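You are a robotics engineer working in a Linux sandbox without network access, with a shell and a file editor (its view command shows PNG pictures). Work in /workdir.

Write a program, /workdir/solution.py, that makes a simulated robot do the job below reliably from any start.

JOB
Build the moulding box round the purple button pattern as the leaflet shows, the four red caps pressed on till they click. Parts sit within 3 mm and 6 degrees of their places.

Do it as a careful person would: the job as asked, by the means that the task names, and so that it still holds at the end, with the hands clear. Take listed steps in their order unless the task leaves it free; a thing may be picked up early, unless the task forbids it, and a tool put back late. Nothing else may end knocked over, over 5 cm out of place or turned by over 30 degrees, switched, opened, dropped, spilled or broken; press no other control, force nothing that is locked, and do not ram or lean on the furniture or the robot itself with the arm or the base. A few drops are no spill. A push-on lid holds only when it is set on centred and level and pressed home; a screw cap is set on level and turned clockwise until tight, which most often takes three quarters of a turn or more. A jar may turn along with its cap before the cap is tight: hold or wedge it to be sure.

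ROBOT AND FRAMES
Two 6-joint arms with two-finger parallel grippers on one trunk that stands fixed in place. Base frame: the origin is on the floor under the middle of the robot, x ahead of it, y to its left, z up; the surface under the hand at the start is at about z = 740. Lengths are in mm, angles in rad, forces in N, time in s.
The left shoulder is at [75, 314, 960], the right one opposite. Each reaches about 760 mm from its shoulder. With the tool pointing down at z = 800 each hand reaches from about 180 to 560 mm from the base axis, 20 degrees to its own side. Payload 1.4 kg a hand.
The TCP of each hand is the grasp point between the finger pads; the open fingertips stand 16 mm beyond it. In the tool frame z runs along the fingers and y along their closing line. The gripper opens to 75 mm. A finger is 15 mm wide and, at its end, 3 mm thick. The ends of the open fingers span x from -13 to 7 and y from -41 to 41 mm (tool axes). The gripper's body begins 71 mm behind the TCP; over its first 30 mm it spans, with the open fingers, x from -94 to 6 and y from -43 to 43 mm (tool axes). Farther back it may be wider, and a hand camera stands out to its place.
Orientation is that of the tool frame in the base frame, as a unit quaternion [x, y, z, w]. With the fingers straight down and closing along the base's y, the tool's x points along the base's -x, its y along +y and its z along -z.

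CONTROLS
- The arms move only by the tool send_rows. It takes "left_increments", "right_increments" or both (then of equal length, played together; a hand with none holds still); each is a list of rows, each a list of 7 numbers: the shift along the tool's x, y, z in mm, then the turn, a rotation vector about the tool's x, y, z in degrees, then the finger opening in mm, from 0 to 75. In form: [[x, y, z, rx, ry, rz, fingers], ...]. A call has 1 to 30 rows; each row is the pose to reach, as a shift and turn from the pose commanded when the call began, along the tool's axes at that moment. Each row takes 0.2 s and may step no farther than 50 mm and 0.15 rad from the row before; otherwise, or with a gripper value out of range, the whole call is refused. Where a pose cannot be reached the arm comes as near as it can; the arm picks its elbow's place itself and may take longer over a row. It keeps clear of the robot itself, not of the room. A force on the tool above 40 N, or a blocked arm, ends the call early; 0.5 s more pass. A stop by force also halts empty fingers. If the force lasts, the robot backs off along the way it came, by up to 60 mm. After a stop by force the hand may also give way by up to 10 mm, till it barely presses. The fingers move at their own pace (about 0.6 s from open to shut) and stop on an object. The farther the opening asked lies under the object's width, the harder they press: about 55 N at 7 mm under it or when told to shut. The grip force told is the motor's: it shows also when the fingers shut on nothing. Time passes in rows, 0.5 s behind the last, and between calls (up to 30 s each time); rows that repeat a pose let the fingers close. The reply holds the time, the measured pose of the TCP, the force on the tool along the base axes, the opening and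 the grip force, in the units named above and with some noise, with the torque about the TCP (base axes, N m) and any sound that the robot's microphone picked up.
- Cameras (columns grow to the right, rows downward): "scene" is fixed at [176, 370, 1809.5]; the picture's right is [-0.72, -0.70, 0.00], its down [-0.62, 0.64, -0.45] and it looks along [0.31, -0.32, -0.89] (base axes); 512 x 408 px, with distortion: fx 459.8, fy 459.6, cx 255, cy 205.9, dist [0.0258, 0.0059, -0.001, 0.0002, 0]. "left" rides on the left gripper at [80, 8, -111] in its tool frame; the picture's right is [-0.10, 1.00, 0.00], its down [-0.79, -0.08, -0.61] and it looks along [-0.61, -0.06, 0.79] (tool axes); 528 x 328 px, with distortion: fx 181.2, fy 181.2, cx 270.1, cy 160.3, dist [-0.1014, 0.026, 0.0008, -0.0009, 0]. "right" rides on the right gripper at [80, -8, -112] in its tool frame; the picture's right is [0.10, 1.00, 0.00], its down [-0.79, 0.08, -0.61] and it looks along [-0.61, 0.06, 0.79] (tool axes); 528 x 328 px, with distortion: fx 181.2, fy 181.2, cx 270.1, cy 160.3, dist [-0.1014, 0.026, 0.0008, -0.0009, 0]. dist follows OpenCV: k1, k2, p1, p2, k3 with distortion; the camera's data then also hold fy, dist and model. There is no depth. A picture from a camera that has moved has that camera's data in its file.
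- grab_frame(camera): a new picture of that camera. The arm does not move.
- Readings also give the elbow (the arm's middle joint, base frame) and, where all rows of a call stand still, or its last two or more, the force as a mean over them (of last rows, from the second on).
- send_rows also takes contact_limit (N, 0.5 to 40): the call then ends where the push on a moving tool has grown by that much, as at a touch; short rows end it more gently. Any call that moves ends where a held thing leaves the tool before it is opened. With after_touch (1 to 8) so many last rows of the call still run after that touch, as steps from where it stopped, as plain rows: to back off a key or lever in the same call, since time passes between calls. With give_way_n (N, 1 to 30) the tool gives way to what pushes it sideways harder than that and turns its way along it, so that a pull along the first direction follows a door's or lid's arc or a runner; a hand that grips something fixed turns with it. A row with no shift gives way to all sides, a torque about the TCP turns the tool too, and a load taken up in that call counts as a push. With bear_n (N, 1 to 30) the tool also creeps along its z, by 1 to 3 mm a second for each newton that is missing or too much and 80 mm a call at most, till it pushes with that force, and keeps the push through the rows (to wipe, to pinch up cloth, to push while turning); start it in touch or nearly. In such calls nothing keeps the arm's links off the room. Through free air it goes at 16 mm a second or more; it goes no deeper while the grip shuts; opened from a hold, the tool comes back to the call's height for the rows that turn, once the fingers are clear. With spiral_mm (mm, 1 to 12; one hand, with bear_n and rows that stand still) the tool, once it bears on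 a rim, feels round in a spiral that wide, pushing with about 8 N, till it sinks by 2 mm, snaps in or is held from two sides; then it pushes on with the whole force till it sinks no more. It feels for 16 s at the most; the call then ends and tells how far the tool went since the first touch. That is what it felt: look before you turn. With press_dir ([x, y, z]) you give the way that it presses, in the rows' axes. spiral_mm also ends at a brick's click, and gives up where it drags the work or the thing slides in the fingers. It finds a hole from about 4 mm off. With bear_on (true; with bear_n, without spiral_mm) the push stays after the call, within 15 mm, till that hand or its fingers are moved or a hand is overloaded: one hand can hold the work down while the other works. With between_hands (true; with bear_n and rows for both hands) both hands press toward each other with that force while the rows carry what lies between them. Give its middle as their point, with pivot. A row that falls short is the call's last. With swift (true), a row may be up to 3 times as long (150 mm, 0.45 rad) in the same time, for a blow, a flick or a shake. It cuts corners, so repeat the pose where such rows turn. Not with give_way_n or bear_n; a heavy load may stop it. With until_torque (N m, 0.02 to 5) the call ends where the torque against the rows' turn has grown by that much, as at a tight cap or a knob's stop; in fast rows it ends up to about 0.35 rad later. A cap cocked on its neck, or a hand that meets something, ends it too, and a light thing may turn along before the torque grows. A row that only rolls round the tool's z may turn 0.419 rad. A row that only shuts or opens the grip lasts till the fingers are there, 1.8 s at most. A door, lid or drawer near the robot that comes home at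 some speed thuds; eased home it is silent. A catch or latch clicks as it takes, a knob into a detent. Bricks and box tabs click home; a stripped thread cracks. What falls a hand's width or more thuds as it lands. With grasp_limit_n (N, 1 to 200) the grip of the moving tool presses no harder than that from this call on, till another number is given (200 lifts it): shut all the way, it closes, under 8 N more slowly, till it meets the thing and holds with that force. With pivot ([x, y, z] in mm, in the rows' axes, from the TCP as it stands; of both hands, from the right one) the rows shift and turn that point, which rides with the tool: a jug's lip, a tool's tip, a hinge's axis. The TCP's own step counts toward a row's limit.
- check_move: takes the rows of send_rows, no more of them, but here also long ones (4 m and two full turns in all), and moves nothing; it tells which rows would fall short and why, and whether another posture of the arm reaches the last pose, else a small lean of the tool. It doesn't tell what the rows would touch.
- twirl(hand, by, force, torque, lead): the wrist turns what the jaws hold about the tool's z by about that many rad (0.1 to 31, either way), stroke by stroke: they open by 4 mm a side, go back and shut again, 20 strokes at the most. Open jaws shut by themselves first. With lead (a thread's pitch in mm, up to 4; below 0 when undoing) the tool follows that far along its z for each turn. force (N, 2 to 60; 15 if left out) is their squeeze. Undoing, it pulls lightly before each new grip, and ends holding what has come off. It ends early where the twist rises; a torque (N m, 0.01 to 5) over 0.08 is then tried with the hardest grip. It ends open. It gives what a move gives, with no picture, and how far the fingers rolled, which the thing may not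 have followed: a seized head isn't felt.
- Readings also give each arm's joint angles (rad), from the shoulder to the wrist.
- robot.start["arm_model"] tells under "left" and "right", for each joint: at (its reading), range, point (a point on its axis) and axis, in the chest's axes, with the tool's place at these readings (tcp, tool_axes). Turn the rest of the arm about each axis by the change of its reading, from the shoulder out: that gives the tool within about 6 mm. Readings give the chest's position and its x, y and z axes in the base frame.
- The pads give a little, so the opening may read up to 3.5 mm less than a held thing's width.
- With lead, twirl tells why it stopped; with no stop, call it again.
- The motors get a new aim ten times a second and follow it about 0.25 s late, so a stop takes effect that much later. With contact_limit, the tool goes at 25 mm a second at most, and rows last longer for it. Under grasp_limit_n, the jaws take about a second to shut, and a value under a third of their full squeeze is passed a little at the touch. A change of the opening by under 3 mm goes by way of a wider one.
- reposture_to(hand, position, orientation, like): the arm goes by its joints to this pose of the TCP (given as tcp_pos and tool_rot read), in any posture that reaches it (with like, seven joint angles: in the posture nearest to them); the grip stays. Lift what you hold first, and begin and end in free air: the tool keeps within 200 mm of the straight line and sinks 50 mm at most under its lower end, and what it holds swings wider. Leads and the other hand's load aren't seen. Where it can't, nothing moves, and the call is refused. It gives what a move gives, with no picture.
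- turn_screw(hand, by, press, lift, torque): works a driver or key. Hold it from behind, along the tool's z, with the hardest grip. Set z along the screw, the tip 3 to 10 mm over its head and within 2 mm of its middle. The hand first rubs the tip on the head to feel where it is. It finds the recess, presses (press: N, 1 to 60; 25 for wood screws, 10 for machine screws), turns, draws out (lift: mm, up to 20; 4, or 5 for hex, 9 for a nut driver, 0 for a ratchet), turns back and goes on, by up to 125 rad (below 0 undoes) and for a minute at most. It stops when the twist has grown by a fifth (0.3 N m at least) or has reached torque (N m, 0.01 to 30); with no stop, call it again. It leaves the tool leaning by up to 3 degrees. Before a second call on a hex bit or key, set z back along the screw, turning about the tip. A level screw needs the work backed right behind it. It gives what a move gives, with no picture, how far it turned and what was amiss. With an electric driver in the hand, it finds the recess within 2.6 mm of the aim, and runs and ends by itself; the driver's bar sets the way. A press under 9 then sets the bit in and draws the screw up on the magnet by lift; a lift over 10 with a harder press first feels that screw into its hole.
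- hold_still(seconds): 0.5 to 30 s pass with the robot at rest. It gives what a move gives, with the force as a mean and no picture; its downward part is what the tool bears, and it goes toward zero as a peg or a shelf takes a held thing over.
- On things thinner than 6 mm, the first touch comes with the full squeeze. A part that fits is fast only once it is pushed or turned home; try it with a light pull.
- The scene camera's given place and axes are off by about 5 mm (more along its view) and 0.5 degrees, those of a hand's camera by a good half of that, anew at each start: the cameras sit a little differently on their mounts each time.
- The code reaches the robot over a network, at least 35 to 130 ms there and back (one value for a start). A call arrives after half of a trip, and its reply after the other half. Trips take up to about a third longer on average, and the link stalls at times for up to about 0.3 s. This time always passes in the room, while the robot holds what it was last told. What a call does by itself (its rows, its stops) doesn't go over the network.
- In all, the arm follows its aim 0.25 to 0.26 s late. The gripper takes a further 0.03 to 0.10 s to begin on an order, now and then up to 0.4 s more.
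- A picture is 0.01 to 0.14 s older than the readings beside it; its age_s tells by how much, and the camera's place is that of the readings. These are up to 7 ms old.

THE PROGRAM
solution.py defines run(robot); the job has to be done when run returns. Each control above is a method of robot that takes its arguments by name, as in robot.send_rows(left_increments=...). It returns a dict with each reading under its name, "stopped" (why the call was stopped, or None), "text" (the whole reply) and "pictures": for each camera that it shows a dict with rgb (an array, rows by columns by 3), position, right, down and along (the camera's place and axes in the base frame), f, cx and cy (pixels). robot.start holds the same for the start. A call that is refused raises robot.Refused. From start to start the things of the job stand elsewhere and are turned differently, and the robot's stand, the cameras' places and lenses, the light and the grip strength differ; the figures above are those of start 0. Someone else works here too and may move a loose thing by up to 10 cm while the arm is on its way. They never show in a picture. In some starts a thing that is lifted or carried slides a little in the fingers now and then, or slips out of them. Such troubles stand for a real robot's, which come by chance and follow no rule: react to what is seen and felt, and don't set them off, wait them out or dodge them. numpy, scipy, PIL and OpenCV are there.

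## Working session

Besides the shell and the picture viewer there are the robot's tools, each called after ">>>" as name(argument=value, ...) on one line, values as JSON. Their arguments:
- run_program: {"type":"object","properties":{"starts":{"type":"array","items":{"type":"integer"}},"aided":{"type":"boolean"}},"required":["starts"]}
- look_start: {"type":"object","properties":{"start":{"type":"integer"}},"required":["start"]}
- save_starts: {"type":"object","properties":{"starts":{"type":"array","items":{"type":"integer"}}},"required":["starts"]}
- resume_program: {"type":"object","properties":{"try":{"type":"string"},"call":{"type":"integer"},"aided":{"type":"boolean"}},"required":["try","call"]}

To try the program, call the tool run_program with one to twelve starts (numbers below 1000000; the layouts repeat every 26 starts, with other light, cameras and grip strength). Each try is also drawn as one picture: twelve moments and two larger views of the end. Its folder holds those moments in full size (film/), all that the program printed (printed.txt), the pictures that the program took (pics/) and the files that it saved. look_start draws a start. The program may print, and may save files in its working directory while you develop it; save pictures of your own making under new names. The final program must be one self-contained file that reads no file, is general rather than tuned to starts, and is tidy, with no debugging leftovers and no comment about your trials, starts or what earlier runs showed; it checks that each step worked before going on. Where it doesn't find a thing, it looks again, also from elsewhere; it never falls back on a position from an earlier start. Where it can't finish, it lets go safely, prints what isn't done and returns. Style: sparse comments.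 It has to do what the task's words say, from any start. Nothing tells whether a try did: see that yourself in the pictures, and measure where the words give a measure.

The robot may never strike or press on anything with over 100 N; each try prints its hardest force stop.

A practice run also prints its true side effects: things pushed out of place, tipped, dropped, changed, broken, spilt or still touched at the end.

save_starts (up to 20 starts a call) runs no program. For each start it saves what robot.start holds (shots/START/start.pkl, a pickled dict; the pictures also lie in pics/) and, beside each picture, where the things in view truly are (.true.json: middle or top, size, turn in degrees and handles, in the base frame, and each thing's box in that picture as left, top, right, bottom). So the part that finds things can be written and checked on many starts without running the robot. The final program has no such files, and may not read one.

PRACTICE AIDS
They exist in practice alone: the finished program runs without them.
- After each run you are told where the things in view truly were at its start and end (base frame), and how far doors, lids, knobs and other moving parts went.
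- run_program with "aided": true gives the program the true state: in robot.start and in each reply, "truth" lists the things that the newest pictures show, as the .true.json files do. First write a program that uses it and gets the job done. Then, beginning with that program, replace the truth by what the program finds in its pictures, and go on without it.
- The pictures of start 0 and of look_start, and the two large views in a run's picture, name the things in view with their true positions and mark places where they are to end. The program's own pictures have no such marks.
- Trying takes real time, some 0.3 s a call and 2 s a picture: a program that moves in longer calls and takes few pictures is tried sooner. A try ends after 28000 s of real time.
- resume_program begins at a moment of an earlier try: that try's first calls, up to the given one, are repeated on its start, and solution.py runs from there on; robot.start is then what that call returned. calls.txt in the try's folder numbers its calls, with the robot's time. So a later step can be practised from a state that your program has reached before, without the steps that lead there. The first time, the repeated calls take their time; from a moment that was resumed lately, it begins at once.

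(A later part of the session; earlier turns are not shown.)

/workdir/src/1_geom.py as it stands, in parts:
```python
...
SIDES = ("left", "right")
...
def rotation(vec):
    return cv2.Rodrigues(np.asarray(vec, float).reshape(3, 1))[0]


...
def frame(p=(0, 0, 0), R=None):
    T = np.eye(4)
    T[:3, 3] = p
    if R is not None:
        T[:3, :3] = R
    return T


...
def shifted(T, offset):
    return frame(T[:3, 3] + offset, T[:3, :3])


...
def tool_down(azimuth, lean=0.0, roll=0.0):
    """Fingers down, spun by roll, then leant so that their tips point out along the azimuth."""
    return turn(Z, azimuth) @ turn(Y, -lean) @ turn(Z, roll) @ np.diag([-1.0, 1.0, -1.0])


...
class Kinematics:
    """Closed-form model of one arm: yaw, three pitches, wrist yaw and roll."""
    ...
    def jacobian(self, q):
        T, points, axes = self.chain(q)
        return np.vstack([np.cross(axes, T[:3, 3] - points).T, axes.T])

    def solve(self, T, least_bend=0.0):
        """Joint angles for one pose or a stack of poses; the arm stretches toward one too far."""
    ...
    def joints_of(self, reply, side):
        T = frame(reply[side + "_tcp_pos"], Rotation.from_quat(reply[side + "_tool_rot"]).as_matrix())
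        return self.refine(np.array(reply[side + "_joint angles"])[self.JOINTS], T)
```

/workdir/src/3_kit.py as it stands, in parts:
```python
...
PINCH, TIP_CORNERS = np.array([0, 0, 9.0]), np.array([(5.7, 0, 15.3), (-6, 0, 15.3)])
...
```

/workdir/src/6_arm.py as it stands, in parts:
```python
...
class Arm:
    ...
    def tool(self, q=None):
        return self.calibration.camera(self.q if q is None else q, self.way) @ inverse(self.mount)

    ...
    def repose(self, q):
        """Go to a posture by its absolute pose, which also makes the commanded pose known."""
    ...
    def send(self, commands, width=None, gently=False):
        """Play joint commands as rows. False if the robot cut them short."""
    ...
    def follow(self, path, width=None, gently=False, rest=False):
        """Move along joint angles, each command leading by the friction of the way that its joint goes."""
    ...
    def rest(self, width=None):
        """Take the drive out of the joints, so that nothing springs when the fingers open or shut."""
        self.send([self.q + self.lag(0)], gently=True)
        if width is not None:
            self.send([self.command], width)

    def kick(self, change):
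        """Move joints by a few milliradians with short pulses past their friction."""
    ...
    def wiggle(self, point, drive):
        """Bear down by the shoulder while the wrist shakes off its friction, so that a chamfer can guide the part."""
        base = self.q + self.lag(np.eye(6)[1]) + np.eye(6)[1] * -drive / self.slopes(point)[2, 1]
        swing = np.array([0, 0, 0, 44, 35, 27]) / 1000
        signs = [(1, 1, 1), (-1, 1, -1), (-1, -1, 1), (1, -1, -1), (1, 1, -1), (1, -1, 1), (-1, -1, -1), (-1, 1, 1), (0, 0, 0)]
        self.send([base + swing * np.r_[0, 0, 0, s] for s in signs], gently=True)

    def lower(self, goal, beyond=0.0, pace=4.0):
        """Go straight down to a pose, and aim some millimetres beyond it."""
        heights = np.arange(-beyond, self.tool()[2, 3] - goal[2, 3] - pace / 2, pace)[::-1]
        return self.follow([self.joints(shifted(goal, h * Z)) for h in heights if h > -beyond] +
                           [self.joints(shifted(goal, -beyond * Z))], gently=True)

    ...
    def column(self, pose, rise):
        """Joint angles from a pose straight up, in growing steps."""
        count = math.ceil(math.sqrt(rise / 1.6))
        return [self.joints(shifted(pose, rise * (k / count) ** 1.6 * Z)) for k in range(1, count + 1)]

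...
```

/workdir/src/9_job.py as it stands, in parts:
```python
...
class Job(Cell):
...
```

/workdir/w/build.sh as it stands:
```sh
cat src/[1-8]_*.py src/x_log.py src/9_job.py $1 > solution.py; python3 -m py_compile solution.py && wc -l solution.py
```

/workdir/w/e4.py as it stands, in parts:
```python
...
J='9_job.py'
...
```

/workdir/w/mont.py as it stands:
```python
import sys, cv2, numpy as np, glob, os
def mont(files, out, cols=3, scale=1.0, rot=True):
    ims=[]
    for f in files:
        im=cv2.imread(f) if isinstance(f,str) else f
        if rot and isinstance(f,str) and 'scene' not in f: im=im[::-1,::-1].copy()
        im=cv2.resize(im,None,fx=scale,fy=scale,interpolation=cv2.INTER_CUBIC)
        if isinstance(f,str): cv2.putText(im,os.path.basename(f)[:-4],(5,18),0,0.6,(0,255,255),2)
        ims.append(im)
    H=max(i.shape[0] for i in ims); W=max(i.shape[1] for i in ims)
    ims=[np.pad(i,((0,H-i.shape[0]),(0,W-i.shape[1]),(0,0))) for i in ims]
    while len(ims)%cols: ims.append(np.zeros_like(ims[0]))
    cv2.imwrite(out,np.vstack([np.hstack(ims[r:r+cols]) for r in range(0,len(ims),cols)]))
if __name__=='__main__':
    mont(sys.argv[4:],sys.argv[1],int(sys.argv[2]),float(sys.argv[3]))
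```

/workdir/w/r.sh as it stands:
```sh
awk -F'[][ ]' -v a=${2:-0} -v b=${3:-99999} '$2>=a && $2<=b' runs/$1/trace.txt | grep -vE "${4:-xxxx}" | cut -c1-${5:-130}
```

```bash
cd /workdir; cat > w/c1.py <<'E'
exec(open('/workdir/w/dev.py').read())
log,kept=pickle.load(open(f'runs/{sys.argv[1]}/log.pkl','rb')); a,b=map(int,sys.argv[2:4])
K={s:Kinematics(log[0][2]['arm_model'][s],log[0][2]['chest position']) for s in SIDES}; C={}
np.set_printoptions(precision=0)
for i,(n,kw,r) in enumerate(log):
    if n not in('send_rows','reposture_to'): continue
    s='left' if 'left_increments' in kw or kw.get('hand')=='left' else 'right'; k=K[s]; q=k.joints_of(r,s)
    if n=='reposture_to': C[s]=frame(kw['position'],Rotation.from_quat(kw['orientation']).as_matrix()); rows=[]
    elif s in C:
        rows=kw[s+'_increments']; C[s]=C[s]@frame(rows[-1][:3],rotation(np.radians(rows[-1][3:6])))
    else: continue
    d=k.solve(C[s])-q; J=k.jacobian(q); tau=J.T@np.r_[np.array(r[s+'_contact_force'])/1000,r[s+'_ft_torque']]
    if a<=i<=b: print(i,s[0],n[:4],len(rows),'G' if 'give_way_n' in kw else ' ','d',d*1000,'tau/K',-tau/np.array([80,80,80,10,10,10])*1000,'res',(d+tau/np.array([80,80,80,10,10,10]))*1000, r['stopped'] or '')
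E
python3 w/c1.py 022_start0 20 110
```

```text
20 r send 12   d [ 10. -33.  26.  13. -13. -13.] tau/K [  3.  11.  39. 238. -19.  -6.] res [   7.  -43.  -13. -226.    6.   -7.] 
22 r send 11   d [-11. -24.  13. -23.  13.  10.] tau/K [ -5.  10.  35. 177.  29.   2.] res [  -6.  -34.  -22. -200.  -16.    8.] 
24 r send 14   d [ -7.  19. -19.  20.  14. -12.] tau/K [  -1.   -7.  -27. -129.   23.  -21.] res [ -6.  26.   8. 148.  -9.   8.] 
26 l repo 0   d [ 3. -6. 10. -1.  2.  1.] tau/K [-1.  2. 12. 75. -1.  5.] res [  4.  -8.  -3. -76.   3.  -4.] 
27 l send 30   d [  8.  23.  17. -15.  15.  11.] tau/K [-0. 19. 13.  8.  0.  8.] res [  8.   5.   4. -23.  15.   3.] 
28 l send 1   d [  8.  23.  17. -14.  15.  11.] tau/K [  5.  18.  12.   3. -11.   5.] res [  3.   5.   5. -17.  26.   6.] 
30 l send 6 G d [ 10.  21.  19. -15.   1.  -5.] tau/K [  7.  16.  12.  17. -25.  -9.] res [  3.   5.   7. -32.  26.   4.] 
31 l send 3 G d [ 2. -4. -5.  9.  0.  1.] tau/K [  2.  -8. -10. -42.  -6.   8.] res [ 0.  4.  5. 51.  7. -8.] 
33 l send 1 G d [ 2. -7. -1.  2.  0. -0.] tau/K [ -2.  -3.  -7. -41.   8.   7.] res [ 4. -4.  6. 43. -8. -7.] 
34 l send 1   d [ 2. -6. -1.  1. -0. -0.] tau/K [  2.  -8. -15. -72.  -5.   9.] res [-0.  1. 14. 73.  5. -9.] 
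35 l send 1   d [ 2. -6. -1.  1. -0. -0.] tau/K [ -2.  -6. -15. -79.   7.  13.] res [  3.  -1.  14.  80.  -7. -13.] 
37 l send 6   d [ -0. -36. -31.  27.   1.  -1.] tau/K [  1. -23. -14.   6.   4.  -5.] res [ -1. -12. -17.  21.  -3.   4.] 
39 l send 8   d [  9. -22. -34.  22.   0.  12.] tau/K [  2. -19.  -9.  25.  -2.  -1.] res [  7.  -3. -24.  -3.   2.  13.] 
40 l send 1   d [  9. -21. -33.  22.   0.  12.] tau/K [  8. -14.  -5.  41. -19.  -7.] res [  1.  -7. -29. -19.  19.  19.] 
41 l send 6   d [  2. -38. -16.  17.   1.  -1.] tau/K [  2. -22. -15.  -1.  -7.  -2.] res [ -1. -16.  -1.  18.   8.   1.] 
42 l send 26   d [ -3.  20.  20. -13. -13.  -5.] tau/K [-1. 13. 10.  4. -6. -8.] res [ -2.   6.  10. -17.  -7.   3.] 
44 l send 4   d [ 10. -36. -24.  26.  15.  17.] tau/K [  3. -22. -11.  27.  -3.  10.] res [  6. -14. -14.  -1.  18.   7.] 
46 l send 21   d [ -6.  16.  19. -19. -14.  -4.] tau/K [ -3.  14.   8. -14.  17. -15.] res [ -2.   1.  10.  -5. -31.  11.] 
48 l send 15   d [ 10.  22.  17. -15.  15.  -5.] tau/K [ 3. 15. 13. 20.  4. -4.] res [  7.   7.   4. -35.  12.  -1.] 
50 l send 2 G d [ 5. -5. -6.  1. -0.  4.] tau/K [ -4.  -9. -12. -48.  10.  -9.] res [ 10.   4.   6.  49. -10.  14.] 
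51 l send 6 G d [ 11.  23.  12. -10.  19.  14.] tau/K [ 5. 17. 10.  1. -7.  5.] res [  5.   6.   2. -11.  26.   9.] 
52 l send 3 G d [ 3. -5. -4.  5.  3.  4.] tau/K [ 3. -1.  1. 11. -8. -0.] res [ 0. -4. -6. -6. 12.  4.] 
54 l send 1 G d [ 2. -6. -3.  3.  0.  1.] tau/K [ 2. -1. -0.  4. -9. -1.] res [-1. -5. -3. -1.  9.  2.] 
55 l send 1   d [ 5. -7. -3.  3.  1.  1.] tau/K [ 0.  5.  5. 13.  1. -2.] res [  5. -11.  -8. -10.   0.   4.] 
56 l send 1   d [ 5. -7. -3.  3.  1.  1.] tau/K [-5.  6.  3.  1. 16. -2.] res [ 10. -13.  -6.   2. -15.   3.] 
58 l send 6   d [ -1. -34. -34.  29.  -1.  -0.] tau/K [  1. -26. -20. -29. -10.  -3.] res [ -2.  -7. -14.  58.   9.   3.] 
60 l send 30   d [ 10.  26. -32.  -9.  22.  22.] tau/K [  12.  -29.  -58. -386.  -25.   40.] res [ -3.  56.  26. 377.  47. -17.] 
61 l send 7   d [  8.  29.   8. -10.  13.  11.] tau/K [ 2. 23. 15. 23. -2. 11.] res [  6.   6.  -7. -33.  16.   0.] 
63 l send 4 G d [ 10.  29.   8. -13. -19.   2.] tau/K [  4.  23.  16.  28. -19.  -2.] res [  6.   6.  -8. -41.   1.   3.] 
65 l send 2 G d [ 5. -6. -6. 15.  6. -1.] tau/K [-6.  4.  6. 40. 16. -8.] res [ 11.  -9. -12. -25. -10.   7.] 
66 l send 2 G d [ 2. -7. -6.  5. -0.  2.] tau/K [ -3.   3.  12.  91.   6. -11.] res [  5. -10. -18. -87.  -7.  13.] 
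67 l send 2 G d [ 1. -7. -6.  6. -0.  1.] tau/K [ -3.  12.  22. 132.  10. -12.] res [   4.  -19.  -28. -126.  -10.   13.] 
69 l send 5 G d [-0. 37. -6.  7.  3.  0.] tau/K [   2.    6.   -8. -105.   -2.    5.] res [ -2.  31.   3. 111.   5.  -5.] 
70 l send 9 G d [ 1. 28. -6. 17.  1.  2.] tau/K [ -0.   5.  -7. -82.  -4.   4.] res [ 1. 23.  1. 98.  5. -2.] 
71 l send 1 G d [ 1. -5. -5.  4.  2.  1.] tau/K [-12.   9.  16.  95.  29. -12.] res [ 13. -14. -21. -91. -27.  13.] 
73 l send 12 G d [  6.  30.  22. -25.  22.   9.] tau/K [ -3.  47.  38. 114.   1.  -0.] res [   9.  -17.  -16. -139.   21.    9.] 
74 l send 1 G d [ 3. -4. -3.  3.  1.  2.] tau/K [  1.  22.  26. 132. -13.  -6.] res [   2.  -26.  -29. -130.   14.    8.] 
76 l send 1 G d [ 2. -6. -5.  3.  1.  0.] tau/K [ 1.  0.  1. 12. -8. -2.] res [ 1. -6. -6. -9.  9.  3.] 
77 l send 1   d [ 3. -6. -4.  3.  2.  1.] tau/K [ 1. -1.  2. 18.  0. -1.] res [  2.  -5.  -7. -15.   2.   2.] 
78 l send 6 G d [  1. -32. -38.  32.  -0.   1.] tau/K [ -3. -34. -27. -72.  14.   3.] res [  4.   2. -11. 104. -14.  -2.] 
80 l send 28   d [ -5. -33.  21.  16. -18.  -3.] tau/K [ -4.   6.  33. 210.   1.  -1.] res [  -1.  -38.  -12. -194.  -19.   -2.] 
```

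```bash
cd /workdir; cat > w/d3.py <<'E'


def _build(self):
    arm = self.arms[0]
    T = frame((400, 400, 900), tool_down(0, 5)); q0 = arm.kin.solve(T)
    def probe(tag, sync=True):
        d = []
        s = np.array([1, 1, -1, 1, 1, 1]) * 0.06
        for sign in (1, -1):
            arm.send([q0 - sign * s] * 2 + [q0 - sign * s / 2, q0 - sign * s / 4, q0, q0]); d.append(arm.command - arm.q)
        print(f'{tag:22s}', np.round((d[0] + d[1]) * 500), np.round((d[0] - d[1]) * 500))
        if sync: arm.repose(q0)
    arm.repose(q0); probe('fresh'); probe('fresh')
    for _ in range(4): arm.wiggle(PINCH, 0.1)
    probe('wiggles')
    for k in range(14): arm.kick(np.array([0, 0, 0.005, -0.006, 0.005, 0.004]) * (-1) ** k)
    probe('kicks')
    for k in range(10): arm.rest()
    probe('rests')
    for k in range(5):
        arm.follow(arm.column(arm.tool(), 40), gently=True); arm.follow([q0])
    probe('gentle columns')
    for k in range(5):
        arm.lower(shifted(arm.tool(), -30 * Z), pace=6); arm.follow([q0])
    probe('gentle lowers')
    for k in range(6):
        arm.follow([q0 + np.array([0, 0, 0.02, -0.03, 0.02, 0.02]) * (-1) ** k * s for s in (0.6, 1)], gently=True, rest=True)
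    probe('gentle follows')
    q1 = arm.kin.solve(frame((300, 600, 950), tool_down(50, 5)))
    for k in range(3):
        arm.follow(np.linspace(arm.q, q1, 9)[1:]); arm.follow(np.linspace(arm.q, q0, 9)[1:])
    probe('travels')
    for k in range(4):
        arm.send([arm.command], 0); arm.send([arm.command], 60)
    probe('grips')
    for k in range(3):
        arm.follow(np.linspace(arm.q, q1, 9)[1:]); arm.rest(); arm.follow(np.linspace(arm.q, q0, 9)[1:]); arm.rest()
    probe('travels+rest')
Job.build = _build
E
sh w/build.sh w/d3.py
```

```text
2456 solution.py
```

>>> run_program(starts=[88,84], aided=true)

```text
start 88: the program ran to its end; ended at 165 s after 114 calls; force stops 0; side effects: none; picture: runs/024_start88/film.png
truly, at the start (base frame, mm): purple button pattern middle [336.0, 285.0, 758.0], turned -177.0 degrees; green locating cone middle [399.0, 84.0, 759.0], turned -99.0 degrees; notched mould wall middle [545.0, 375.0, 773.0], turned -90.0 degrees; short mould wall middle [425.0, 375.0, 773.0], turned -90.0 degrees; green locating cone middle [324.0, 207.0, 759.0], turned -88.0 degrees; notched mould wall middle [605.0, 375.0, 773.0], turned -90.0 degrees; short mould wall middle [485.0, 375.0, 773.0], turned -90.0 degrees; grey sprue bridge middle [629.0, -212.0, 759.0], turned 106.0 degrees; yellow sprue pin middle [362.0, -45.0, 784.0], turned -145.0 degrees; red post cap middle [306.0, 162.0, 752.0], turned -151.0 degrees; red post cap middle [308.0, 69.0, 753.0], turned -85.0 degrees; red post cap middle [498.0, -6.0, 756.0], turned -13.0 degrees; red post cap middle [466.0, -104.0, 756.0], turned -156.0 degrees; slotted mould base middle [515.0, 130.0, 786.0], turned -90.0 degrees; mould work board middle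 [580.0, 130.0, 757.0], turned -90.0 degrees
truly, at the end (base frame, mm): purple button pattern middle [336.0, 285.0, 758.0], turned -177.0 degrees; green locating cone middle [399.0, 84.0, 759.0], turned -99.0 degrees; notched mould wall middle [545.0, 375.0, 773.0], turned -90.0 degrees; short mould wall middle [425.0, 375.0, 773.0], turned -90.0 degrees; green locating cone middle [324.0, 207.0, 759.0], turned -88.0 degrees; notched mould wall middle [605.0, 375.0, 773.0], turned -90.0 degrees; short mould wall middle [485.0, 375.0, 773.0], turned -90.0 degrees; grey sprue bridge middle [629.0, -212.0, 759.0], turned 106.0 degrees; yellow sprue pin middle [362.0, -45.0, 784.0], turned -145.0 degrees; red post cap middle [306.0, 162.0, 752.0], turned -151.0 degrees; red post cap middle [308.0, 69.0, 753.0], turned -85.0 degrees; red post cap middle [498.0, -6.0, 756.0], turned -13.0 degrees; red post cap middle [466.0, -104.0, 756.0], turned -156.0 degrees; slotted mould base middle [515.0, 130.0, 786.0], turned -90.0 degrees; mould work board middle [580.0, 130.0, 757.0], turned -90.0 degrees; mould leaflet middle [744.0, 130.0, 882.0], turned -90.0 degrees
fresh                  [-1. -5. -9.  3.  0. -0.] [  9.  24. -19.  21.  19.  16.]
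fresh                  [ -3.  -3. -10.   6.  -1.  -2.] [  7.  28. -17.  24.  19.  13.]
wiggles                [-0. -3. -3. -0. -0.  2.] [  8.  28. -16.  20.  20.  14.]
kicks                  [ 0. -5. -2. -1.  1.  2.] [  7.  26. -14.  20.  20.  14.]
rests                  [-1. -6. -5.  3. -2. -2.] [  8.  27. -16.  21.  19.  13.]
gentle columns         [ 2.  1. -5. -4. -2.  2.] [  9.  27. -20.  25.  19.  14.]
gentle lowers          [-3. -0. -9.  1.  1. -2.] [  8.  27. -14.  22.  20.  14.]
gentle follows         [ 0. -6. -3. -1.  1.  1.] [ 10.  26. -12.  19.  20.  14.]
travels                [-0. -5. -3.  1.  1. -1.] [ 10.  28. -17.  24.  21.  15.]
grips                  [-2. -3. -6.  2. -1. -0.] [  8.  29. -17.  23.  18.  13.]
travels+rest           [  1. -12.  11.  -6.  -0.   0.] [  7.  24. -13.  20.  18.  14.]
Not done: pattern, cone, cone, notched wall, notched wall, short wall, short wall, cap, cap, cap, cap, bridge, pin
cpu 1 calls 114

start 84: the program ran to its end; ended at 168 s after 114 calls; force stops 0; side effects: none; picture: runs/024_start84/film.png
truly, at the start (base frame, mm): purple button pattern middle [463.0, 287.0, 758.0], turned -3.0 degrees; green locating cone middle [439.0, 108.0, 759.0], turned 90.0 degrees; notched mould wall middle [645.0, 325.0, 773.0], turned -90.0 degrees; short mould wall middle [525.0, 325.0, 773.0], turned -90.0 degrees; green locating cone middle [542.0, -201.0, 759.0], turned 94.0 degrees; notched mould wall middle [705.0, 325.0, 773.0], turned -90.0 degrees; short mould wall middle [585.0, 325.0, 773.0], turned -90.0 degrees; grey sprue bridge middle [546.0, -288.0, 755.0], turned 152.0 degrees; yellow sprue pin middle [624.0, -224.0, 784.0], turned 173.0 degrees; red post cap middle [406.0, 54.0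, 753.0], turned 88.0 degrees; red post cap middle [435.0, -275.0, 756.0], turned -115.0 degrees; red post cap middle [656.0, -297.0, 753.0], turned -151.0 degrees; red post cap middle [483.0, 107.0, 756.0], turned -143.0 degrees
truly, at the end (base frame, mm): purple button pattern middle [463.0, 287.0, 758.0], turned -3.0 degrees; green locating cone middle [439.0, 108.0, 759.0], turned 90.0 degrees; notched mould wall middle [645.0, 325.0, 773.0], turned -90.0 degrees; short mould wall middle [525.0, 325.0, 773.0], turned -90.0 degrees; green locating cone middle [542.0, -201.0, 759.0], turned 94.0 degrees; notched mould wall middle [705.0, 325.0, 773.0], turned -90.0 degrees; short mould wall middle [585.0, 325.0, 773.0], turned -90.0 degrees; grey sprue bridge middle [546.0, -288.0, 755.0], turned 152.0 degrees; yellow sprue pin middle [624.0, -224.0, 784.0], turned 173.0 degrees; red post cap middle [406.0, 54.0, 753.0], turned 88.0 degrees; red post cap middle [435.0, -275.0, 756.0], turned -115.0 degrees; red post cap middle [656.0, -297.0, 753.0], turned -151.0 degrees; red post cap middle [483.0, 107.0, 756.0], turned -143.0 degrees; slotted mould base middle [615.0, 80.0, 786.0], turned -90.0 degrees
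fresh                  [-2. -3. -3.  1. -2. -1.] [  8.  28. -19.  25.  19.  17.]
fresh                  [-1. -6.  1.  1. -2.  1.] [  8.  25. -17.  20.  21.  19.]
wiggles                [-1. -1. -8.  4. -0.  1.] [  6.  28. -21.  25.  19.  16.]
kicks                  [-1. -6.  1.  0. -2. -0.] [  7.  26. -19.  21.  18.  15.]
rests                  [-2. -3. -3.  3. -2. -2.] [  7.  28. -23.  24.  19.  19.]
gentle columns         [ -2.   4. -16.   6.  -2.  -1.] [  6.  28. -19.  25.  19.  20.]
gentle lowers          [ -1.   0. -12.   5.  -1.  -0.] [  7.  27. -17.  23.  20.  20.]
gentle follows         [-1. -5. -5.  3. -1.  0.] [  9.  29. -19.  22.  22.  20.]
travels                [-0. -4. -3.  4. -1.  3.] [  8.  28. -20.  24.  20.  17.]
grips                  [-2. -5. -1.  0. -2. -2.] [  8.  26. -16.  23.  19.  17.]
travels+rest           [  4.   6. -12.   1.  -1.   4.] [  7.  26. -15.  22.  18.  16.]
Not done: pattern, cone, cone, notched wall, notched wall, short wall, short wall, cap, cap, cap, cap, bridge, pin
cpu 1 calls 114
```

```bash
cd /workdir; grep -l "give_way" w/*.py w/*.md w/*.txt runs/*/solution.py 2>/dev/null | awk -F_ '!s[$1]++' | head -30; ls w | tr '\n' ' '; for r in 005 006 007 008 009 010 011 012; do ls -d runs/${r}_* | head -1; grep -h -n "give_way" $(ls -d runs/${r}_* | head -1)/solution.py | cut -c1-220; done
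```

```text
w/c1.py
w/d1.py
runs/010_start0/solution.py
runs/011_start0/solution.py
runs/012_start0/solution.py
runs/013_start11/solution.py
runs/014_start10/solution.py
runs/015_start10/solution.py
runs/016_start11/solution.py
runs/017_start10/solution.py
runs/018_start12/solution.py
runs/019_start26/solution.py
runs/020_start59/solution.py
runs/021_start53/solution.py
runs/022_start0/solution.py
runs/023_start102/solution.py
runs/024_start84/solution.py
a.png a0.png a1.py a13.png a2.py a3.py b.png ba.py build.sh c1.py d1.py d2.py d3.py dev.py dims.py dims2.py e1.py e10.py e11.py e12.py e13.py e14.py e15.py e16.py e2.py e3.py e4.py e5.py e6.py e7.py e8.py e9.py ed.py ed1.py ed2.py f1.py f2.py f3.py f4.py final.sh fit0.py fric.py g1.py g2.py j1.py keys.pkl l1.py l2.py lag.pkl layouts.pkl located.pkl m0.png m1.png m1.py m2.png models0.py mont.py o1 o1.py o1.txt o2 o2.txt old p1.py p2.py p3.py p4.py p_a.txt p_b.txt par.pkl pk.py plot.py r.sh reach.py s.sh sl.py src_014 src_017 src_019 src_021 src_e1 stats.pkl sub.py t.py t1.py t2.py t3.py t4.py t5.py t6.py t7.py v.py v2.py v3.py v4.py v5.py runs/005_start0
runs/006_start0
runs/007_start0
runs/008_start1
runs/009_start0
runs/010_start0
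1344:    V += [('contact', [[0, 1, 0, 0, 0, 0], z], dict(contact_limit=35)), ('give', [[0, 1, 0, 0, 0, 0], z], dict(give_way_n=30))]
runs/011_start0
1348:            dt = play([q + s * d * f for f in (0, 0.6, 1, 1)], give_way_n=30); note('give', s, dt, (arm.command - arm.q) * 1000)
1352:        dt = play([q + st * k], give_way_n=30); note('ramp', dt, (arm.command - arm.q) * 1000, (arm.q - q0) * 1000)
1354:        dt = play([arm.q + np.array([1, 0, 0, 0, 1, 1]) * 1e-3 * k], give_way_n=30); note('centre', dt, (arm.q - q0) * 1000)
1359:        dt = play([q0 + s * d * f for f in (0, 0.6, 1, 1)], give_way_n=30); note('give', s, dt, (arm.command - arm.q) * 1000)
runs/012_start0
1349:            dt = play([q0 + s * d * f for f in (0, 0.6, 1, 1)], give_way_n=30); note('give', s, dt, (arm.command - arm.q) * 1000)
1350:    play([arm.q] * 2, give_way_n=30)
1355:            play([q + a] * n + [q], give_way_n=30); out.append((f'pulse{n}', a, arm.q - q))
1360:            play([q - mask * (F + 0.014) if b == 1 else q + mask * (F - 0.014 * b) for b in back] + [q], give_way_n=30)
```

```bash
cd /workdir; sed -n '1325,1360p' runs/010_start0/solution.py | cut -c1-240; cat runs/010_start0/trace.txt runs/010_start0/printed.txt 2>/dev/null | cut -c1-200 | head -40; sed -n '1325,1350p' runs/009_start0/solution.py | cut -c1-240;  cat runs/009_start0/trace.txt | cut -c1-160 | head -24
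```

```text
        TAP = Tap(robot)
        try: f(TAP)
        except BaseException:
            note(traceback.format_exc()); print(traceback.format_exc()[-600:])
        finally:
            pickle.dump(TAP.log, open('log.pkl', 'wb')); print('cpu', round(time.process_time()), 'calls', TAP.calls)
    return run


@logged
def run(robot):
    arm = Arm(robot, 'right'); K = arm.kin
    def raw(rows, **kw):
        arm.take(robot.send_rows(right_increments=[[*map(float, r), 10.0] for r in rows], **kw))
    q0 = np.array([0.0, 1.15, 0.24 + 0.35, 0.4, 1.57, 0]); note(K.pose(q0)[:3, 3])
    arm.follow(np.linspace(arm.q, q0, 20)[1:], 10); arm.send([q0] * 2)
    z = [0] * 6
    V = [(f'y{a}', [[0, a, 0, 0, 0, 0], z], {}) for a in (1, 0.03, 0.1, 0.3, 1)] + [(f'roll{a}', [[0, 0, 0, 0, 0, a], z], {}) for a in (0.05, 0.3, 1)]
    V += [('hold', [[0, 1, 0, 0, 0, 0]] + [z] * 5, {}), ('slow', [[0, 0.05 * k, 0, 0, 0, 0] for k in (1, 2, 3, 4, 5, 4, 3, 2, 1, 0)], {})]
    V += [('contact', [[0, 1, 0, 0, 0, 0], z], dict(contact_limit=35)), ('give', [[0, 1, 0, 0, 0, 0], z], dict(give_way_n=30))]
    for name, rows, kw in V:
        Q = []
        for k in range(10):
            raw(rows, **kw); Q.append((arm.q - q0) * 1000)
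        Q = np.array(Q); note(name, 'std', np.sqrt((np.diff(Q, axis=0) ** 2).mean(0) / 2), 'j0', Q[:, 0], 'j2', Q[:, 2].round())
[0 0s] [ 751.2  -299.77  919.33]
[12 16s] y1 std [0.22 1.96 7.47 3.35 0.09 0.19] j0 [-1.93 -1.77 -1.77 -1.77 -1.64 -2.06 -2.32 -2.18 -2.95 -3.08] j2 [49. 26. 26. 26. 23. 30. 28. 10.  2. -2.]
[22 26s] y0.03 std [0.05 0.15 0.15 0.19 0.   0.01] j0 [-3.08 -3.08 -3.08 -2.95 -2.95 -2.95 -2.95 -3.08 -2.95 -2.95] j2 [-2. -2. -2. -2. -2. -2. -2. -1. -1. -1.]
[32 37s] y0.1 std [0.28 2.61 5.85 2.76 0.07 0.18] j0 [-1.9  -1.64 -1.37 -1.64 -1.66 -1.65 -2.32 -2.06 -2.06 -1.24] j2 [ 0.  2. -3. -5. 10. -1. -4.  7.  7. 19.]
[42 47s] y0.3 std [0.35 1.69 3.53 1.76 0.1  0.26] j0 [-0.78 -1.79 -1.66 -1.51 -1.51 -1.93 -1.11 -1.11 -1.66 -1.53] j2 [16. 18.  9. 14. 14. 19. 16. 10. 12.  5.]
[52 57s] y1 std [0.46 2.39 3.9  2.32 0.62 0.23] j0 [-1.11 -1.36 -0.36 -0.94 -0.63 -0.96 -1.57 -1.44 -0.09 -0.23] j2 [ 16.  17.  19.  16.  11.   9.   7.   7.   3. -11.]
[62 68s] roll0.05 std [0.47 2.01 4.6  2.27 0.6  0.18] j0 [-0.96 -0.96 -0.5  -1.44 -1.44 -1.04 -0.45 -1.31 -1.31 -0.05] j2 [ 2.  2. 12. 16. 16.  3. 13. 16. 15. 12.]
[72 78s] roll0.3 std [0.54 1.87 4.1  1.93 0.17 0.11] j0 [-0.05 -0.71 -1.84 -0.98 -0.98 -2.11 -1.57 -1.97 -2.51 -1.57] j2 [12. 12.  2. 12. 12.  6. 10.  5. 10.  7.]
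[82 88s] roll1 std [ 0.67  2.88 11.77  3.57  0.91  0.78] j0 [-2.39 -0.58 -0.27 -0.9  -0.42 -0.16 -1.73 -0.78 -0.16 -0.72] j2 [  6. -22. -19. -18. -16. -18.  17.   7.  17.  33.]
[92 106s] hold std [0.33 0.61 1.04 0.67 0.26 0.08] j0 [-0.05 -0.85 -0.72 -0.85 -0.85 -0.85 -0.01 -0.45 -0.58 -1.18] j2 [31. 33. 32. 31. 31. 30. 33. 33. 31. 31.]
[102 132s] slow std [0.2  1.98 9.88 2.35 0.01 0.05] j0 [-0.68 -0.55 -0.95 -0.95 -0.95 -0.82 -0.28 -0.15 -0.55 -0.28] j2 [27. -2. 23. 26. 24. 12. 23. 23. 24. 19.]
[112 143s] contact std [0.48 2.19 4.74 2.45 0.45 0.08] j0 [ 0.12 -1.63 -1.23 -0.9  -0.9  -0.76 -0.63 -0.63 -1.49 -1.49] j2 [19. 12. 18. 21. 21. 20.  5.  5. 11. 16.]
[122 153s] give std [0.   0.38 0.73 0.15 0.   0.  ] j0 [-1.49 -1.49 -1.49 -1.49 -1.49 -1.49 -1.49 -1.49 -1.49 -1.49] j2 [16. 15. 14. 14. 12. 10. 10. 10. 10. 10.]
cpu 1 calls 122
        TAP = Tap(robot)
        try: f(TAP)
        except BaseException:
            note(traceback.format_exc()); print(traceback.format_exc()[-600:])
        finally:
            pickle.dump(TAP.log, open('log.pkl', 'wb')); print('cpu', round(time.process_time()), 'calls', TAP.calls)
    return run


@logged
def run(robot):
    arm = Arm(robot, 'right'); K = arm.kin
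    def raw(rows, **kw):
        arm.take(robot.send_rows(right_increments=[[*map(float, r), 10.0] for r in rows], **kw))
    q0 = np.array([0.0, 1.15, 0.24 + 0.16, 0.5, 1.57, 0]); note(K.pose(q0)[:3, 3])
    arm.follow(np.linspace(arm.q, q0, 20)[1:], 10); arm.send([q0] * 2)
    z = [0] * 6
    for name, rows in (('zero1', [z]), ('zero8', [z] * 8), ('tiny1', [[0, 0.01, 0, 0, 0, 0]]), ('outback', [[0, 3, 0, 0, 0, 0], z]), ('outback8', [[0, 3, 0, 0, 0, 0]] + [z] * 8),
                       ('far', [[0, 30, 0, 0, 0, 0], z]), ('far8', [[0, 30, 0, 0, 0, 0]] + [z] * 8), ('roll', [[0, 0, 0, 0, 0, 2], z])):
        for k in range(8):
            raw(rows); note(name, (arm.q - q0) * 1000)
    q0 = np.array([0.3, 0.7, 1.3, 0.7, 1.57, 0])
    def rep(q):
        T = K.pose(q)
        arm.take(robot.reposture_to(hand='right', position=T[:3, 3].tolist(), orientation=Rotation.from_matrix(T[:3, :3]).as_quat().tolist(), like=[float(v) for v in np.insert(q, 2, 0)]))
    rep(q0); note(arm.reply['text'])
[0 0s] [ 757.54 -299.77  983.25]
[3 6s] zero1 [ -3.75 -49.01 102.96 -42.92   8.17  -3.2 ]
[4 7s] zero1 [ -3.61 -49.02 103.12 -42.73   8.19  -3.17]
[5 8s] zero1 [ -3.61 -49.35 103.77 -43.01   8.18  -3.17]
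[6 9s] zero1 [ -3.61 -49.25 104.1  -43.6    8.19  -3.17]
[7 10s] zero1 [ -3.61 -49.4  104.48 -43.63   8.18  -3.17]
[8 11s] zero1 [ -3.61 -49.4  104.48 -43.63   8.18  -3.17]
[9 11s] zero1 [ -3.48 -49.42 104.63 -43.44   8.2   -3.14]
[10 12s] zero1 [ -3.48 -49.31 104.68 -43.46   8.2   -3.14]
[11 14s] zero8 [ -3.61 -49.74 106.09 -44.06   8.18  -3.17]
[12 17s] zero8 [ -3.48 -49.7  106.34 -43.62   8.2   -3.14]
[13 19s] zero8 [ -3.48 -50.24 107.7  -44.2    8.2   -3.14]
[14 21s] zero8 [ -3.35 -50.26 107.85 -44.02   8.21  -3.11]
[15 23s] zero8 [ -3.35 -50.15 107.9  -44.04   8.21  -3.11]
[16 26s] zero8 [ -3.21 -50.93 109.32 -44.39   8.22  -3.08]
[17 28s] zero8 [ -3.21 -50.82 109.37 -44.41   8.22  -3.08]
[18 30s] zero8 [ -3.08 -51.25 110.1  -44.29   8.22  -3.05]
[19 31s] tiny1 [ -3.08 -51.38 110.21 -44.09   8.22  -3.05]
[20 32s] tiny1 [ -3.08 -51.7  110.86 -44.37   8.22  -3.05]
[21 32s] tiny1 [ -3.08 -51.7  110.86 -44.37   8.22  -3.05]
[22 33s] tiny1 [ -3.08 -51.7  110.86 -44.37   8.22  -3.05]
[23 34s] tiny1 [ -3.08 -51.59 110.91 -44.39   8.22  -3.05]
[24 35s] tiny1 [ -3.08 -51.59 110.91 -44.39   8.22  -3.05]
[25 36s] tiny1 [ -2.95 -51.59 110.91 -44.39   8.23  -3.02]
```

```bash
cd /workdir; sh w/r.sh 023_start88 40 74 "settle|kick" 170; sh w/r.sh 023_start78 36 72 "settle|kick" 170
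```

```text
[40 85s] shut 0.36 53.10 54
[41 85s] look left q 0.97 543 [ 0.    0.13  0.12 -0.04  0.05  0.02] sd [0.14 0.35 0.23 0.04 0.07 0.03]
[41 85s] gauge 0.93 0.95 137 [ 0.29 -0.04 -0.57  0.11 -0.68  0.01]
[43 88s] look left q 0.97 530 [-0.05  0.1   0.21 -0.    0.06  0.04] sd [0.14 0.25 0.19 0.03 0.05 0.03]
[43 88s] gauge 0.89 0.99 137 [ 0.56 -0.12 -0.77 -0.3  -0.34 -0.17]
[43 88s] DELIVER True [ 0.   0.  15.3] tilt 0.00 lean 0.33 depth 4.70
[46 96s] look left q 0.91 620 [-0.25 -0.79 -0.01 -0.25 -0.51  0.02] sd [0.21 0.13 0.06 0.07 0.08 0.03]
[46 96s] gauge 0.77 0.99 137 [-0.06  0.23  0.53 -0.18 -0.17 -0.31]
[48 98s] look left q 0.90 694 [-0.24  0.03 -0.13 -0.01 -0.04  0.01] sd [0.13 0.08 0.04 0.05 0.06 0.02]
[48 98s] gauge 0.74 0.99 136 [-0.05  0.22  0.6  -0.34 -0.18 -0.31]
[48 98s] ALIGN [ 2.79 -2.57  2.49 -0.12 -0.97 -0.17]
[52 102s] look left q 0.89 706 [ 0.4   0.21  0.37  0.04 -0.12  0.03] sd [0.12 0.08 0.05 0.04 0.05 0.02]
[52 102s] gauge 0.92 0.91 137 [-0.16 -1.96  1.5   0.95  0.17 -0.11]
[52 102s] ALIGN [ 0.34  1.89  1.19 -0.74 -0.79 -0.17]
[54 103s] look left q 0.89 714 [-0.68 -1.2  -0.11  0.02 -0.01 -0.09] sd [0.1  0.07 0.04 0.04 0.04 0.02]
[54 103s] gauge 0.72 0.98 118 [ 0.15  0.4   0.09  0.14 -0.01 -0.03]
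[54 103s] ALIGN [-1.21 -3.09  2.42  0.42 -0.57 -0.02]
[60 108s] look left q 0.94 1024 [ 0.51  1.34 -0.07  0.09 -0.03  0.07] sd [0.1  0.06 0.04 0.03 0.04 0.01]
[60 108s] gauge 0.99 1.00 135 [-0.12 -0.35  0.8   0.13 -0.09 -0.15]
[60 108s] ALIGN [ 0.71  2.15  1.52  0.56 -0.68  0.17]
[67 116s] PECK 0 0 0 read [-1.    0.52 -3.29]
[70 120s] look left q 0.94 773 [ 0.08  0.33  0.39 -0.12 -0.07  0.05] sd [0.14 0.08 0.04 0.05 0.06 0.02]
[70 120s] gauge 0.97 0.97 114 [-0.09 -0.25  0.75 -0.11 -0.04 -0.11]
[70 120s] FEEL [-0.4   0.15 -4.12 -0.08  0.84 -0.01] read [-0.21  0.22 -3.87]
[74 124s] look left q 0.96 647 [-0.62 -0.03 -0.25  0.01  0.16  0.01] sd [0.15 0.1  0.08 0.04 0.05 0.03]
[74 124s] relief 6.07
[74 124s] CHECK pattern 0.99 1.00 129 [0.38 1.   0.42] [-0.34 -0.19  1.    0.09  0.41  0.  ] [2.11 1.99 1.99]
[74 124s] ===== cone
[74 124s] FETCH cone left 0.41 [-191.02   77.28   10.03] lean 0.02 opening 34 rise 27.20
[37 90s] shut 0.84 53.30 54
[38 90s] look left q 0.96 772 [ 0.11  0.27  0.36 -0.04  0.06 -0.03] sd [0.21 0.18 0.15 0.03 0.06 0.03]
[38 90s] gauge 0.96 0.99 99 [ 0.53 -0.14 -1.1   0.29 -0.51  0.09]
[40 93s] look left q 0.97 869 [-0.47  0.22  0.32 -0.02  0.15  0.02] sd [0.21 0.16 0.16 0.02 0.05 0.03]
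[40 93s] gauge 0.93 1.00 135 [-0.42 -0.08 -0.3   0.44 -1.19  0.22]
[40 93s] DELIVER True [ 0.   0.  15.3] tilt 0.00 lean 7.05 depth 4.70
[43 102s] look left q 0.96 573 [-0.27 -0.19  1.29 -0.53 -0.48  0.05] sd [0.25 0.16 0.07 0.07 0.09 0.03]
[43 102s] gauge 0.76 0.77 142 [-0.15 -0.35  0.25 -0.07  0.06  0.14]
[43 102s]   wide 0.76 0.77 143 [-0.14 -0.39  0.37 -0.17  0.08  0.14]
[45 105s] look left q 0.94 639 [-0.09 -0.22  0.22 -0.06  0.03 -0.02] sd [0.16 0.1  0.05 0.05 0.07 0.02]
[45 105s] gauge 0.72 0.73 142 [-0.13 -0.3   0.38 -0.34  0.04  0.19]
[45 105s]   wide 0.83 0.94 143 [-0.2  -3.88  2.32  2.99  0.53  0.52]
[45 105s]   refutes 46 0.87 44 0.16
[45 105s] SLID [-0.2  -3.88  2.32  2.99  0.53  0.52]
[45 105s] ALIGN [ 3.31  0.67  1.66 -3.73 -1.33 -0.63]
[54 114s] look left q 0.95 574 [-0.78 -0.74 -0.63 -0.01  0.09 -0.14] sd [0.15 0.11 0.06 0.05 0.06 0.03]
[54 114s] gauge 0.67 0.70 143 [-0.38  0.12  0.23 -0.47  0.3   0.36]
[54 114s]   wide 0.80 0.82 142 [-0.15  3.02 -1.3  -4.17  0.04 -0.15]
[54 114s]   refutes 42 0.48 43 0.09
[54 114s] ALIGN [ 0.04 -0.8   1.32 -0.64 -1.12 -0.49]
[58 117s] look left q 0.94 577 [ 0.72  0.33 -0.17  0.04 -0.15  0.01] sd [0.13 0.1  0.05 0.05 0.05 0.03]
[58 117s] gauge 0.78 0.93 146 [-0.21 -0.4   0.22  0.29  0.51  0.59]
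[58 117s] ALIGN [ 0.75  0.66  0.84 -1.13 -1.33 -0.29]
[65 124s] look left q 0.95 561 [ 0.12 -0.03  0.25 -0.02 -0.01  0.  ] sd [0.13 0.1  0.05 0.05 0.05 0.03]
[65 124s] gauge 0.71 0.93 146 [-0.27 -0.36  0.31  0.14  0.49  0.52]
[65 124s] ALIGN [ 0.21  0.7   2.32 -0.73 -0.51  0.1 ]
[68 128s] PECK 0 0 0 read [ 0.84 -0.81  3.72]
[71 131s] look left q 0.96 582 [ 0.03  0.39  0.42  0.17 -0.1   0.03] sd [0.22 0.16 0.06 0.08 0.09 0.03]
[71 131s] gauge 0.94 0.94 139 [-0.1   1.54 -1.2  -0.89  0.12  0.41]
[71 131s] FEEL [-0.72 -1.55  0.98 -0.88  0.31 -0.11] read [-0.45 -0.7   1.58]
```

```bash
cd /workdir; sed -n '/^class Edges/,/^class Patch/p' src/4_vision.py
```

```text
class Edges:
    """Points on the model's visible edges, with the colour step that the picture should show there."""

    def __init__(self, picture, bodies, spacing=3.0):
        eye = picture.pose[:3, 3]
        ends, body, solid, pitch = [], [], [], []
        for i, b in enumerate(bodies):
            if b.marked:
                lines, owner = b.shape.outline(apply(inverse(b.pose), eye))
                ends.append(apply(b.pose, lines))
                body.append(np.full(len(lines), i))
                solid.append(owner)
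                pitch.append(np.clip(b.shape.radii[owner] / 50, 0.6, 2.5) * spacing)
        ends, body, solid, pitch = (np.concatenate(a) for a in (ends, body, solid, pitch))
        line, share = self.spread(picture, ends, pitch)
        points = ends[line, 0] + (ends[line, 1] - ends[line, 0]) * share[:, None]
        uv = picture.pixels(points)
        keep = picture.inside(uv) & (np.linalg.norm(points - eye, axis=1) > 50)
        keep[keep] = cast(eye, unit(points[keep] - eye), bodies)[0] > np.linalg.norm(points[keep] - eye, axis=1) - 0.6
        line, self.points, self.uv = line[keep], points[keep], uv[keep]
        self.body, self.solid = body[line], solid[line]
        self.slopes = picture.slopes(self.points)
        self.tangent = unit(np.einsum("nij,nj->ni", self.slopes, ends[line, 1] - ends[line, 0]))
        self.normal = self.tangent[:, ::-1] * [1, -1]
        self.describe(picture, bodies)

    @staticmethod
    def spread(picture, ends, pitch):
        """Shares along the lines that lie about evenly spaced in the picture."""
        cuts = np.ceil(np.linalg.norm(ends[:, 1] - ends[:, 0], axis=1) / 25).astype(int)
        line = np.repeat(np.arange(len(ends)), cuts)
        start = (np.arange(len(line)) - np.repeat(np.cumsum(cuts) - cuts, cuts)) / cuts[line]
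        a, b = (picture.pixels(ends[line, 0] + (ends[line, 1] - ends[line, 0]) * s[:, None])
                for s in (start, start + 1 / cuts[line]))
        shown = picture.inside(a, -60) & picture.inside(b, -60)
        length = np.where(shown, np.linalg.norm(b - a, axis=1) / pitch[line], 0)
        total = np.cumsum(length)
        marks = np.arange(0.5, total[-1], 1.0) if len(total) else np.zeros(0)
        piece = np.searchsorted(total, marks)
        return line[piece], start[piece] + (1 - (total[piece] - marks) / length[piece]) / cuts[line[piece]]

    def describe(self, picture, bodies):
        probes = self.uv[:, None] + self.normal[:, None] * np.array([-0.5, 0.5, -1.8, 1.8])[:, None]
        rays = picture.rays(probes.reshape(-1, 2))
        _, body, stuff, normal = cast(picture.pose[:3, 3], rays, bodies)
        glare = ((stuff == STUFF.index("red")) & (normal[:, 2] > 0.5) & (rays[:, 2] > -0.27)).reshape(-1, 4).any(1)
        shade = np.where(stuff == STUFF.index("paper"), 1, 0.58 + 0.42 * np.clip(normal[:, 2], -0.4, 1))
        look = features(PALETTE[stuff] * shade[:, None]).reshape(-1, 4, 3)
        body, stuff = body.reshape(-1, 4), stuff.reshape(-1, 4)
        self.step = look[:, 1] - look[:, 0]
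        self.contrast = np.linalg.norm(self.step, axis=1)
        plain = np.linalg.norm(look[:, 2:] - look[:, :2], axis=2).max(1) < 0.5 * self.contrast
        on_hand = (stuff[:, :2] == STUFF.index("finger")).all(1)
        certain = (body[:, :2] >= 0).all(1) | (np.linalg.norm(self.step[:, 1:], axis=1) > 0.8)
        self.select(plain & (self.contrast > 0.25) & certain & ~on_hand & ~glare)

    def select(self, keep):
        for name, value in list(vars(self).items()):
            setattr(self, name, value[keep])

    def motion(self, about):
        """Change of each pixel as the point is nudged about a centre: n x 2 x 6."""
        arm = self.points - about
        return np.concatenate([self.slopes, np.cross(arm[:, None], self.slopes)], -1)

    def across(self, picture, offsets):
        """The picture's colours along each normal."""
        line = self.uv[:, None] + self.normal[:, None] * offsets[:, None]
        return sum(sample(picture.rgb, line + t * self.tangent[:, None]) for t in (-0.7, 0, 0.7)) / 3

    def supported(self, picture):
        """Which points lie on some edge of the picture; glossy faces take on any colour."""
        look = features(self.across(picture, np.arange(-2.5, 2.6, 0.5)))
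        rise = np.linalg.norm(look[:, 4:] - look[:, :-4], axis=2)
        return rise[:, 1:-1].max(1) > np.maximum(rise[:, [0, -1]].max(1), 0.12)

    def find(self, picture, reach):
        """Offsets along the normals to the picture's edges, and whether there is one."""
        s = np.arange(-reach - 2.5, reach + 2.6, 0.5)
        rgb = self.across(picture, s)
        look = features(rgb)
        rise = (look[:, 4:] - look[:, :-4]) @ (self.step / self.contrast[:, None] ** 2)[:, :, None]
        rise = rise[:, 3:-3, 0]
        score = np.minimum(rise, 0.6 + 0.1 * rise) * np.exp(-0.5 * (s[5:-5] / (1.2 * reach)) ** 2)
        rows, k = np.arange(len(rgb)), score.argmax(1)
        found = rise[rows, k] > 0.22
        window = rgb[rows[:, None], k[:, None] + np.arange(11)]
        change = window[:, 8:10].mean(1) - window[:, 1:3].mean(1)
        change -= 0.5 * change.mean(1, keepdims=True)
        slope = np.einsum("nkc,nc->nk", window[:, 2:] - window[:, :-2], unit(change))
        slope = np.maximum(slope - 0.35 * slope[:, 2:7].max(1, keepdims=True), 0) + 1e-9
        bloom = 0.35 * np.clip(look[rows, k + 9, 0] - look[rows, k + 1, 0], -1.6, 1.6)
        return s[k + 5] + slope @ np.arange(-2, 2.1, 0.5) / slope.sum(1) + bloom, found


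def search(picture, edges, about, spread, blurs, hidden, tries=400):
    """The nudge of the edges, within the given covariance, that lays them best on the picture."""
    some = RNG.permutation(len(edges.uv))[:320]
    arm, normal = (edges.points[some] - about).astype(np.float32), edges.normal[some].astype(np.float32)
    step = (edges.step[some] / edges.contrast[some, None] ** 2).astype(np.float32)
    root, view = np.linalg.cholesky(spread + 1e-12 * np.eye(6)), picture.pose[:3, :3]
    draws = RNG.normal(size=(3 * tries, 6))
    draws[0] = 0
    for blur in blurs:
        image = cv2.GaussianBlur(picture.features, (0, 0), blur * 0.7)
        image[hidden] = np.nan
        nudges = draws @ root.T
        R = (view.T @ Rotation.from_rotvec(nudges[:, 3:]).as_matrix()).astype(np.float32)
        t = ((about + nudges[:, :3] - picture.pose[:3, 3]) @ view).astype(np.float32)
        local = arm @ R.transpose(0, 2, 1) + t[:, None]
        uv = picture.bend(local[..., :2] / np.maximum(local[..., 2:], 10)) * np.float32(picture.focal)
        uv += np.float32(picture.centre)
        rise = ((sample(image, uv + normal * blur) - sample(image, uv - normal * blur)) * step).sum(-1)
        rise = np.where(picture.inside(uv, 1) & np.isfinite(rise), np.clip(rise, -0.2, 0.7), 0.12)
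        score = rise.mean(1) - 0.002 * (draws ** 2).sum(1)
        elite = draws[np.argsort(-score)[:tries // 20]]
        jitter = np.cov(elite.T) * 0.5 + 0.002 * np.eye(6)
        parents = elite[(RNG.random(tries) ** 2 * len(elite)).astype(int)]
        draws = np.vstack([elite[:5], parents + RNG.multivariate_normal(np.zeros(6), jitter, tries)])
    return root @ elite[0]


def robust_step(design, offsets, found, information, pull, scale, noise=0.8):
    """Robust least squares with a prior that pulls the step toward pull."""
    step = np.zeros(design.shape[1])
    for width in (2 * scale, 1.4 * scale, scale, scale):
        weight = found / (1 + ((offsets - design @ step) / width) ** 2) ** 2 / noise ** 2
        total = design.T @ (design * weight[:, None]) + information
        step = np.linalg.solve(total, design.T @ (weight * offsets) + information @ pull)
    return step, total, offsets - design @ step


class Fit:
    """The motion that lays bodies' edges on pictures. Each view is (picture, moving bodies, still bodies)."""

    def __init__(self, views, about, spread, reaches=(3, 2), searches=()):
        self.views, self.about, self.nudge, self.spread = views, about, np.zeros(6), spread
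        self.quality, self.closeness, self.count, self.agreeing = 0.0, 0.0, 0, [np.zeros(0, bool)] * len(views)
        for k, blurs in enumerate(searches):
            picture = views[-1][0]
            edges = self.edges(*views[-1], 4)
            if len(edges.uv) >= 12:
                hidden = cv2.dilate(np.uint8(picture.stuff(picture.robot) >= 0), np.ones((7, 7))) > 0
                self.advance(search(picture, edges, about + self.nudge[:3], spread / 8 ** k, blurs, hidden))
        for reach in reaches:
            rows = [self.rows(view, reach) for view in views]
            design, offsets, found = (np.concatenate(column) for column in zip(*rows))
            if len(offsets) < 8:
                return
            step, total, rest = robust_step(design, offsets, found, np.linalg.inv(spread), -self.nudge, 0.4 * reach)
            self.advance(step)
            agreeing = found & (np.abs(rest) < 1)
            self.spread, self.count, self.quality = np.linalg.inv(total), len(offsets), float(agreeing.mean())
            self.closeness = float(np.mean(found * np.exp(-(rest / 0.7) ** 2)))
            self.agreeing = np.split(agreeing, np.cumsum([len(row[1]) for row in rows])[:-1])

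    @property
    def motion(self):
        return pivoted(self.about, self.nudge)

    @property
    def shares(self):
        """For each view, the share of its points that agree with the fit."""
        return [float(points.mean()) if len(points) >= 12 else 0.0 for points in self.agreeing]

    def outline(self):
        """The edge points in the last view, and which of them lie on some edge of its picture."""
        edges = self.edges(*self.views[-1], 2)
        return edges.uv, edges.supported(self.views[-1][0]) if len(edges.uv) >= 12 else np.zeros(len(edges.uv), bool)

    @property
    def support(self):
        return float(self.outline[1].sum() / max(len(self.outline[1]), 1))

    def refutes(self, other):
        """Whether the picture clearly bears out this fit and not the other, where their outlines differ."""
        (uv, supported), (other_uv, other_supported) = self.outline, other.outline
        far = np.linalg.norm(uv[:, None] - other_uv, axis=2) > 2.2
        mine, others = supported[far.all(1)], other_supported[far.all(0)]
        note('  refutes', len(mine), mine.mean() if len(mine) else 0., len(others), others.mean() if len(others) else 0.)  #dbg
        return min(len(mine), len(others)) >= 10 and mine.mean() > max(others.mean() + 0.35, 0.6)

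    def advance(self, step):
        self.nudge = np.r_[self.nudge[:3] + step[:3], rotvec(rotation(step[3:]) @ rotation(self.nudge[3:]))]

    def edges(self, picture, moving, still, spacing):
        return Edges(picture, [body.moved(self.motion) for body in moving] + still, spacing)

    def rows(self, view, reach):
        edges = self.edges(*view, 3 if len(view[1]) > 1 else 2)
        if not len(edges.uv):
            return np.zeros((0, 6)), np.zeros(0), np.zeros(0, bool)
        design = np.einsum("ni,nij->nj", edges.normal, edges.motion(self.about + self.nudge[:3]))
        return design, *edges.find(view[0], reach)


def relief_evidence(picture, pose):
    """How much better the pattern's relief shows at this pose than turned end for end."""
    ends = np.array([(a, b) for ring in RELIEF for a, b in zip(ring, ring[1:] + ring[:1]) if math.dist(a, b) > 10], float)
    lines = ends[:, :1] + (ends[:, 1:] - ends[:, :1]) * np.linspace(0.15, 0.85, 9)[:, None]
    offsets, normals = np.linspace(-2.5, 2.5, 9), unit(ends[:, 1] - ends[:, 0])[:, ::-1] * [1, -1]
    flat = lines[:, :, None] + normals[:, None, None] * offsets[:, None]
    contrasts, shown, eye = [], True, picture.pose[:3, 3]
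    for sign in (1, -1):
        points = apply(pose, np.concatenate([sign * flat, 17 + 0 * flat[..., :1]], -1))
        middles = points[:, :, 4].reshape(-1, 3)
        clear = np.isinf(cast(eye, unit(middles - eye), picture.robot)[0]) & picture.inside(picture.pixels(middles))
        shown &= clear.reshape(len(ends), -1).mean(1) > 0.7
        light = np.median(sample(picture.features, picture.pixels(points))[..., 0], axis=1)
        contrasts.append(np.sqrt(np.ptp(light - np.outer(light @ offsets, offsets) / (2 * offsets @ offsets), axis=1)))
    return (contrasts[0] - contrasts[1])[shown].sum()


class Patch:
```

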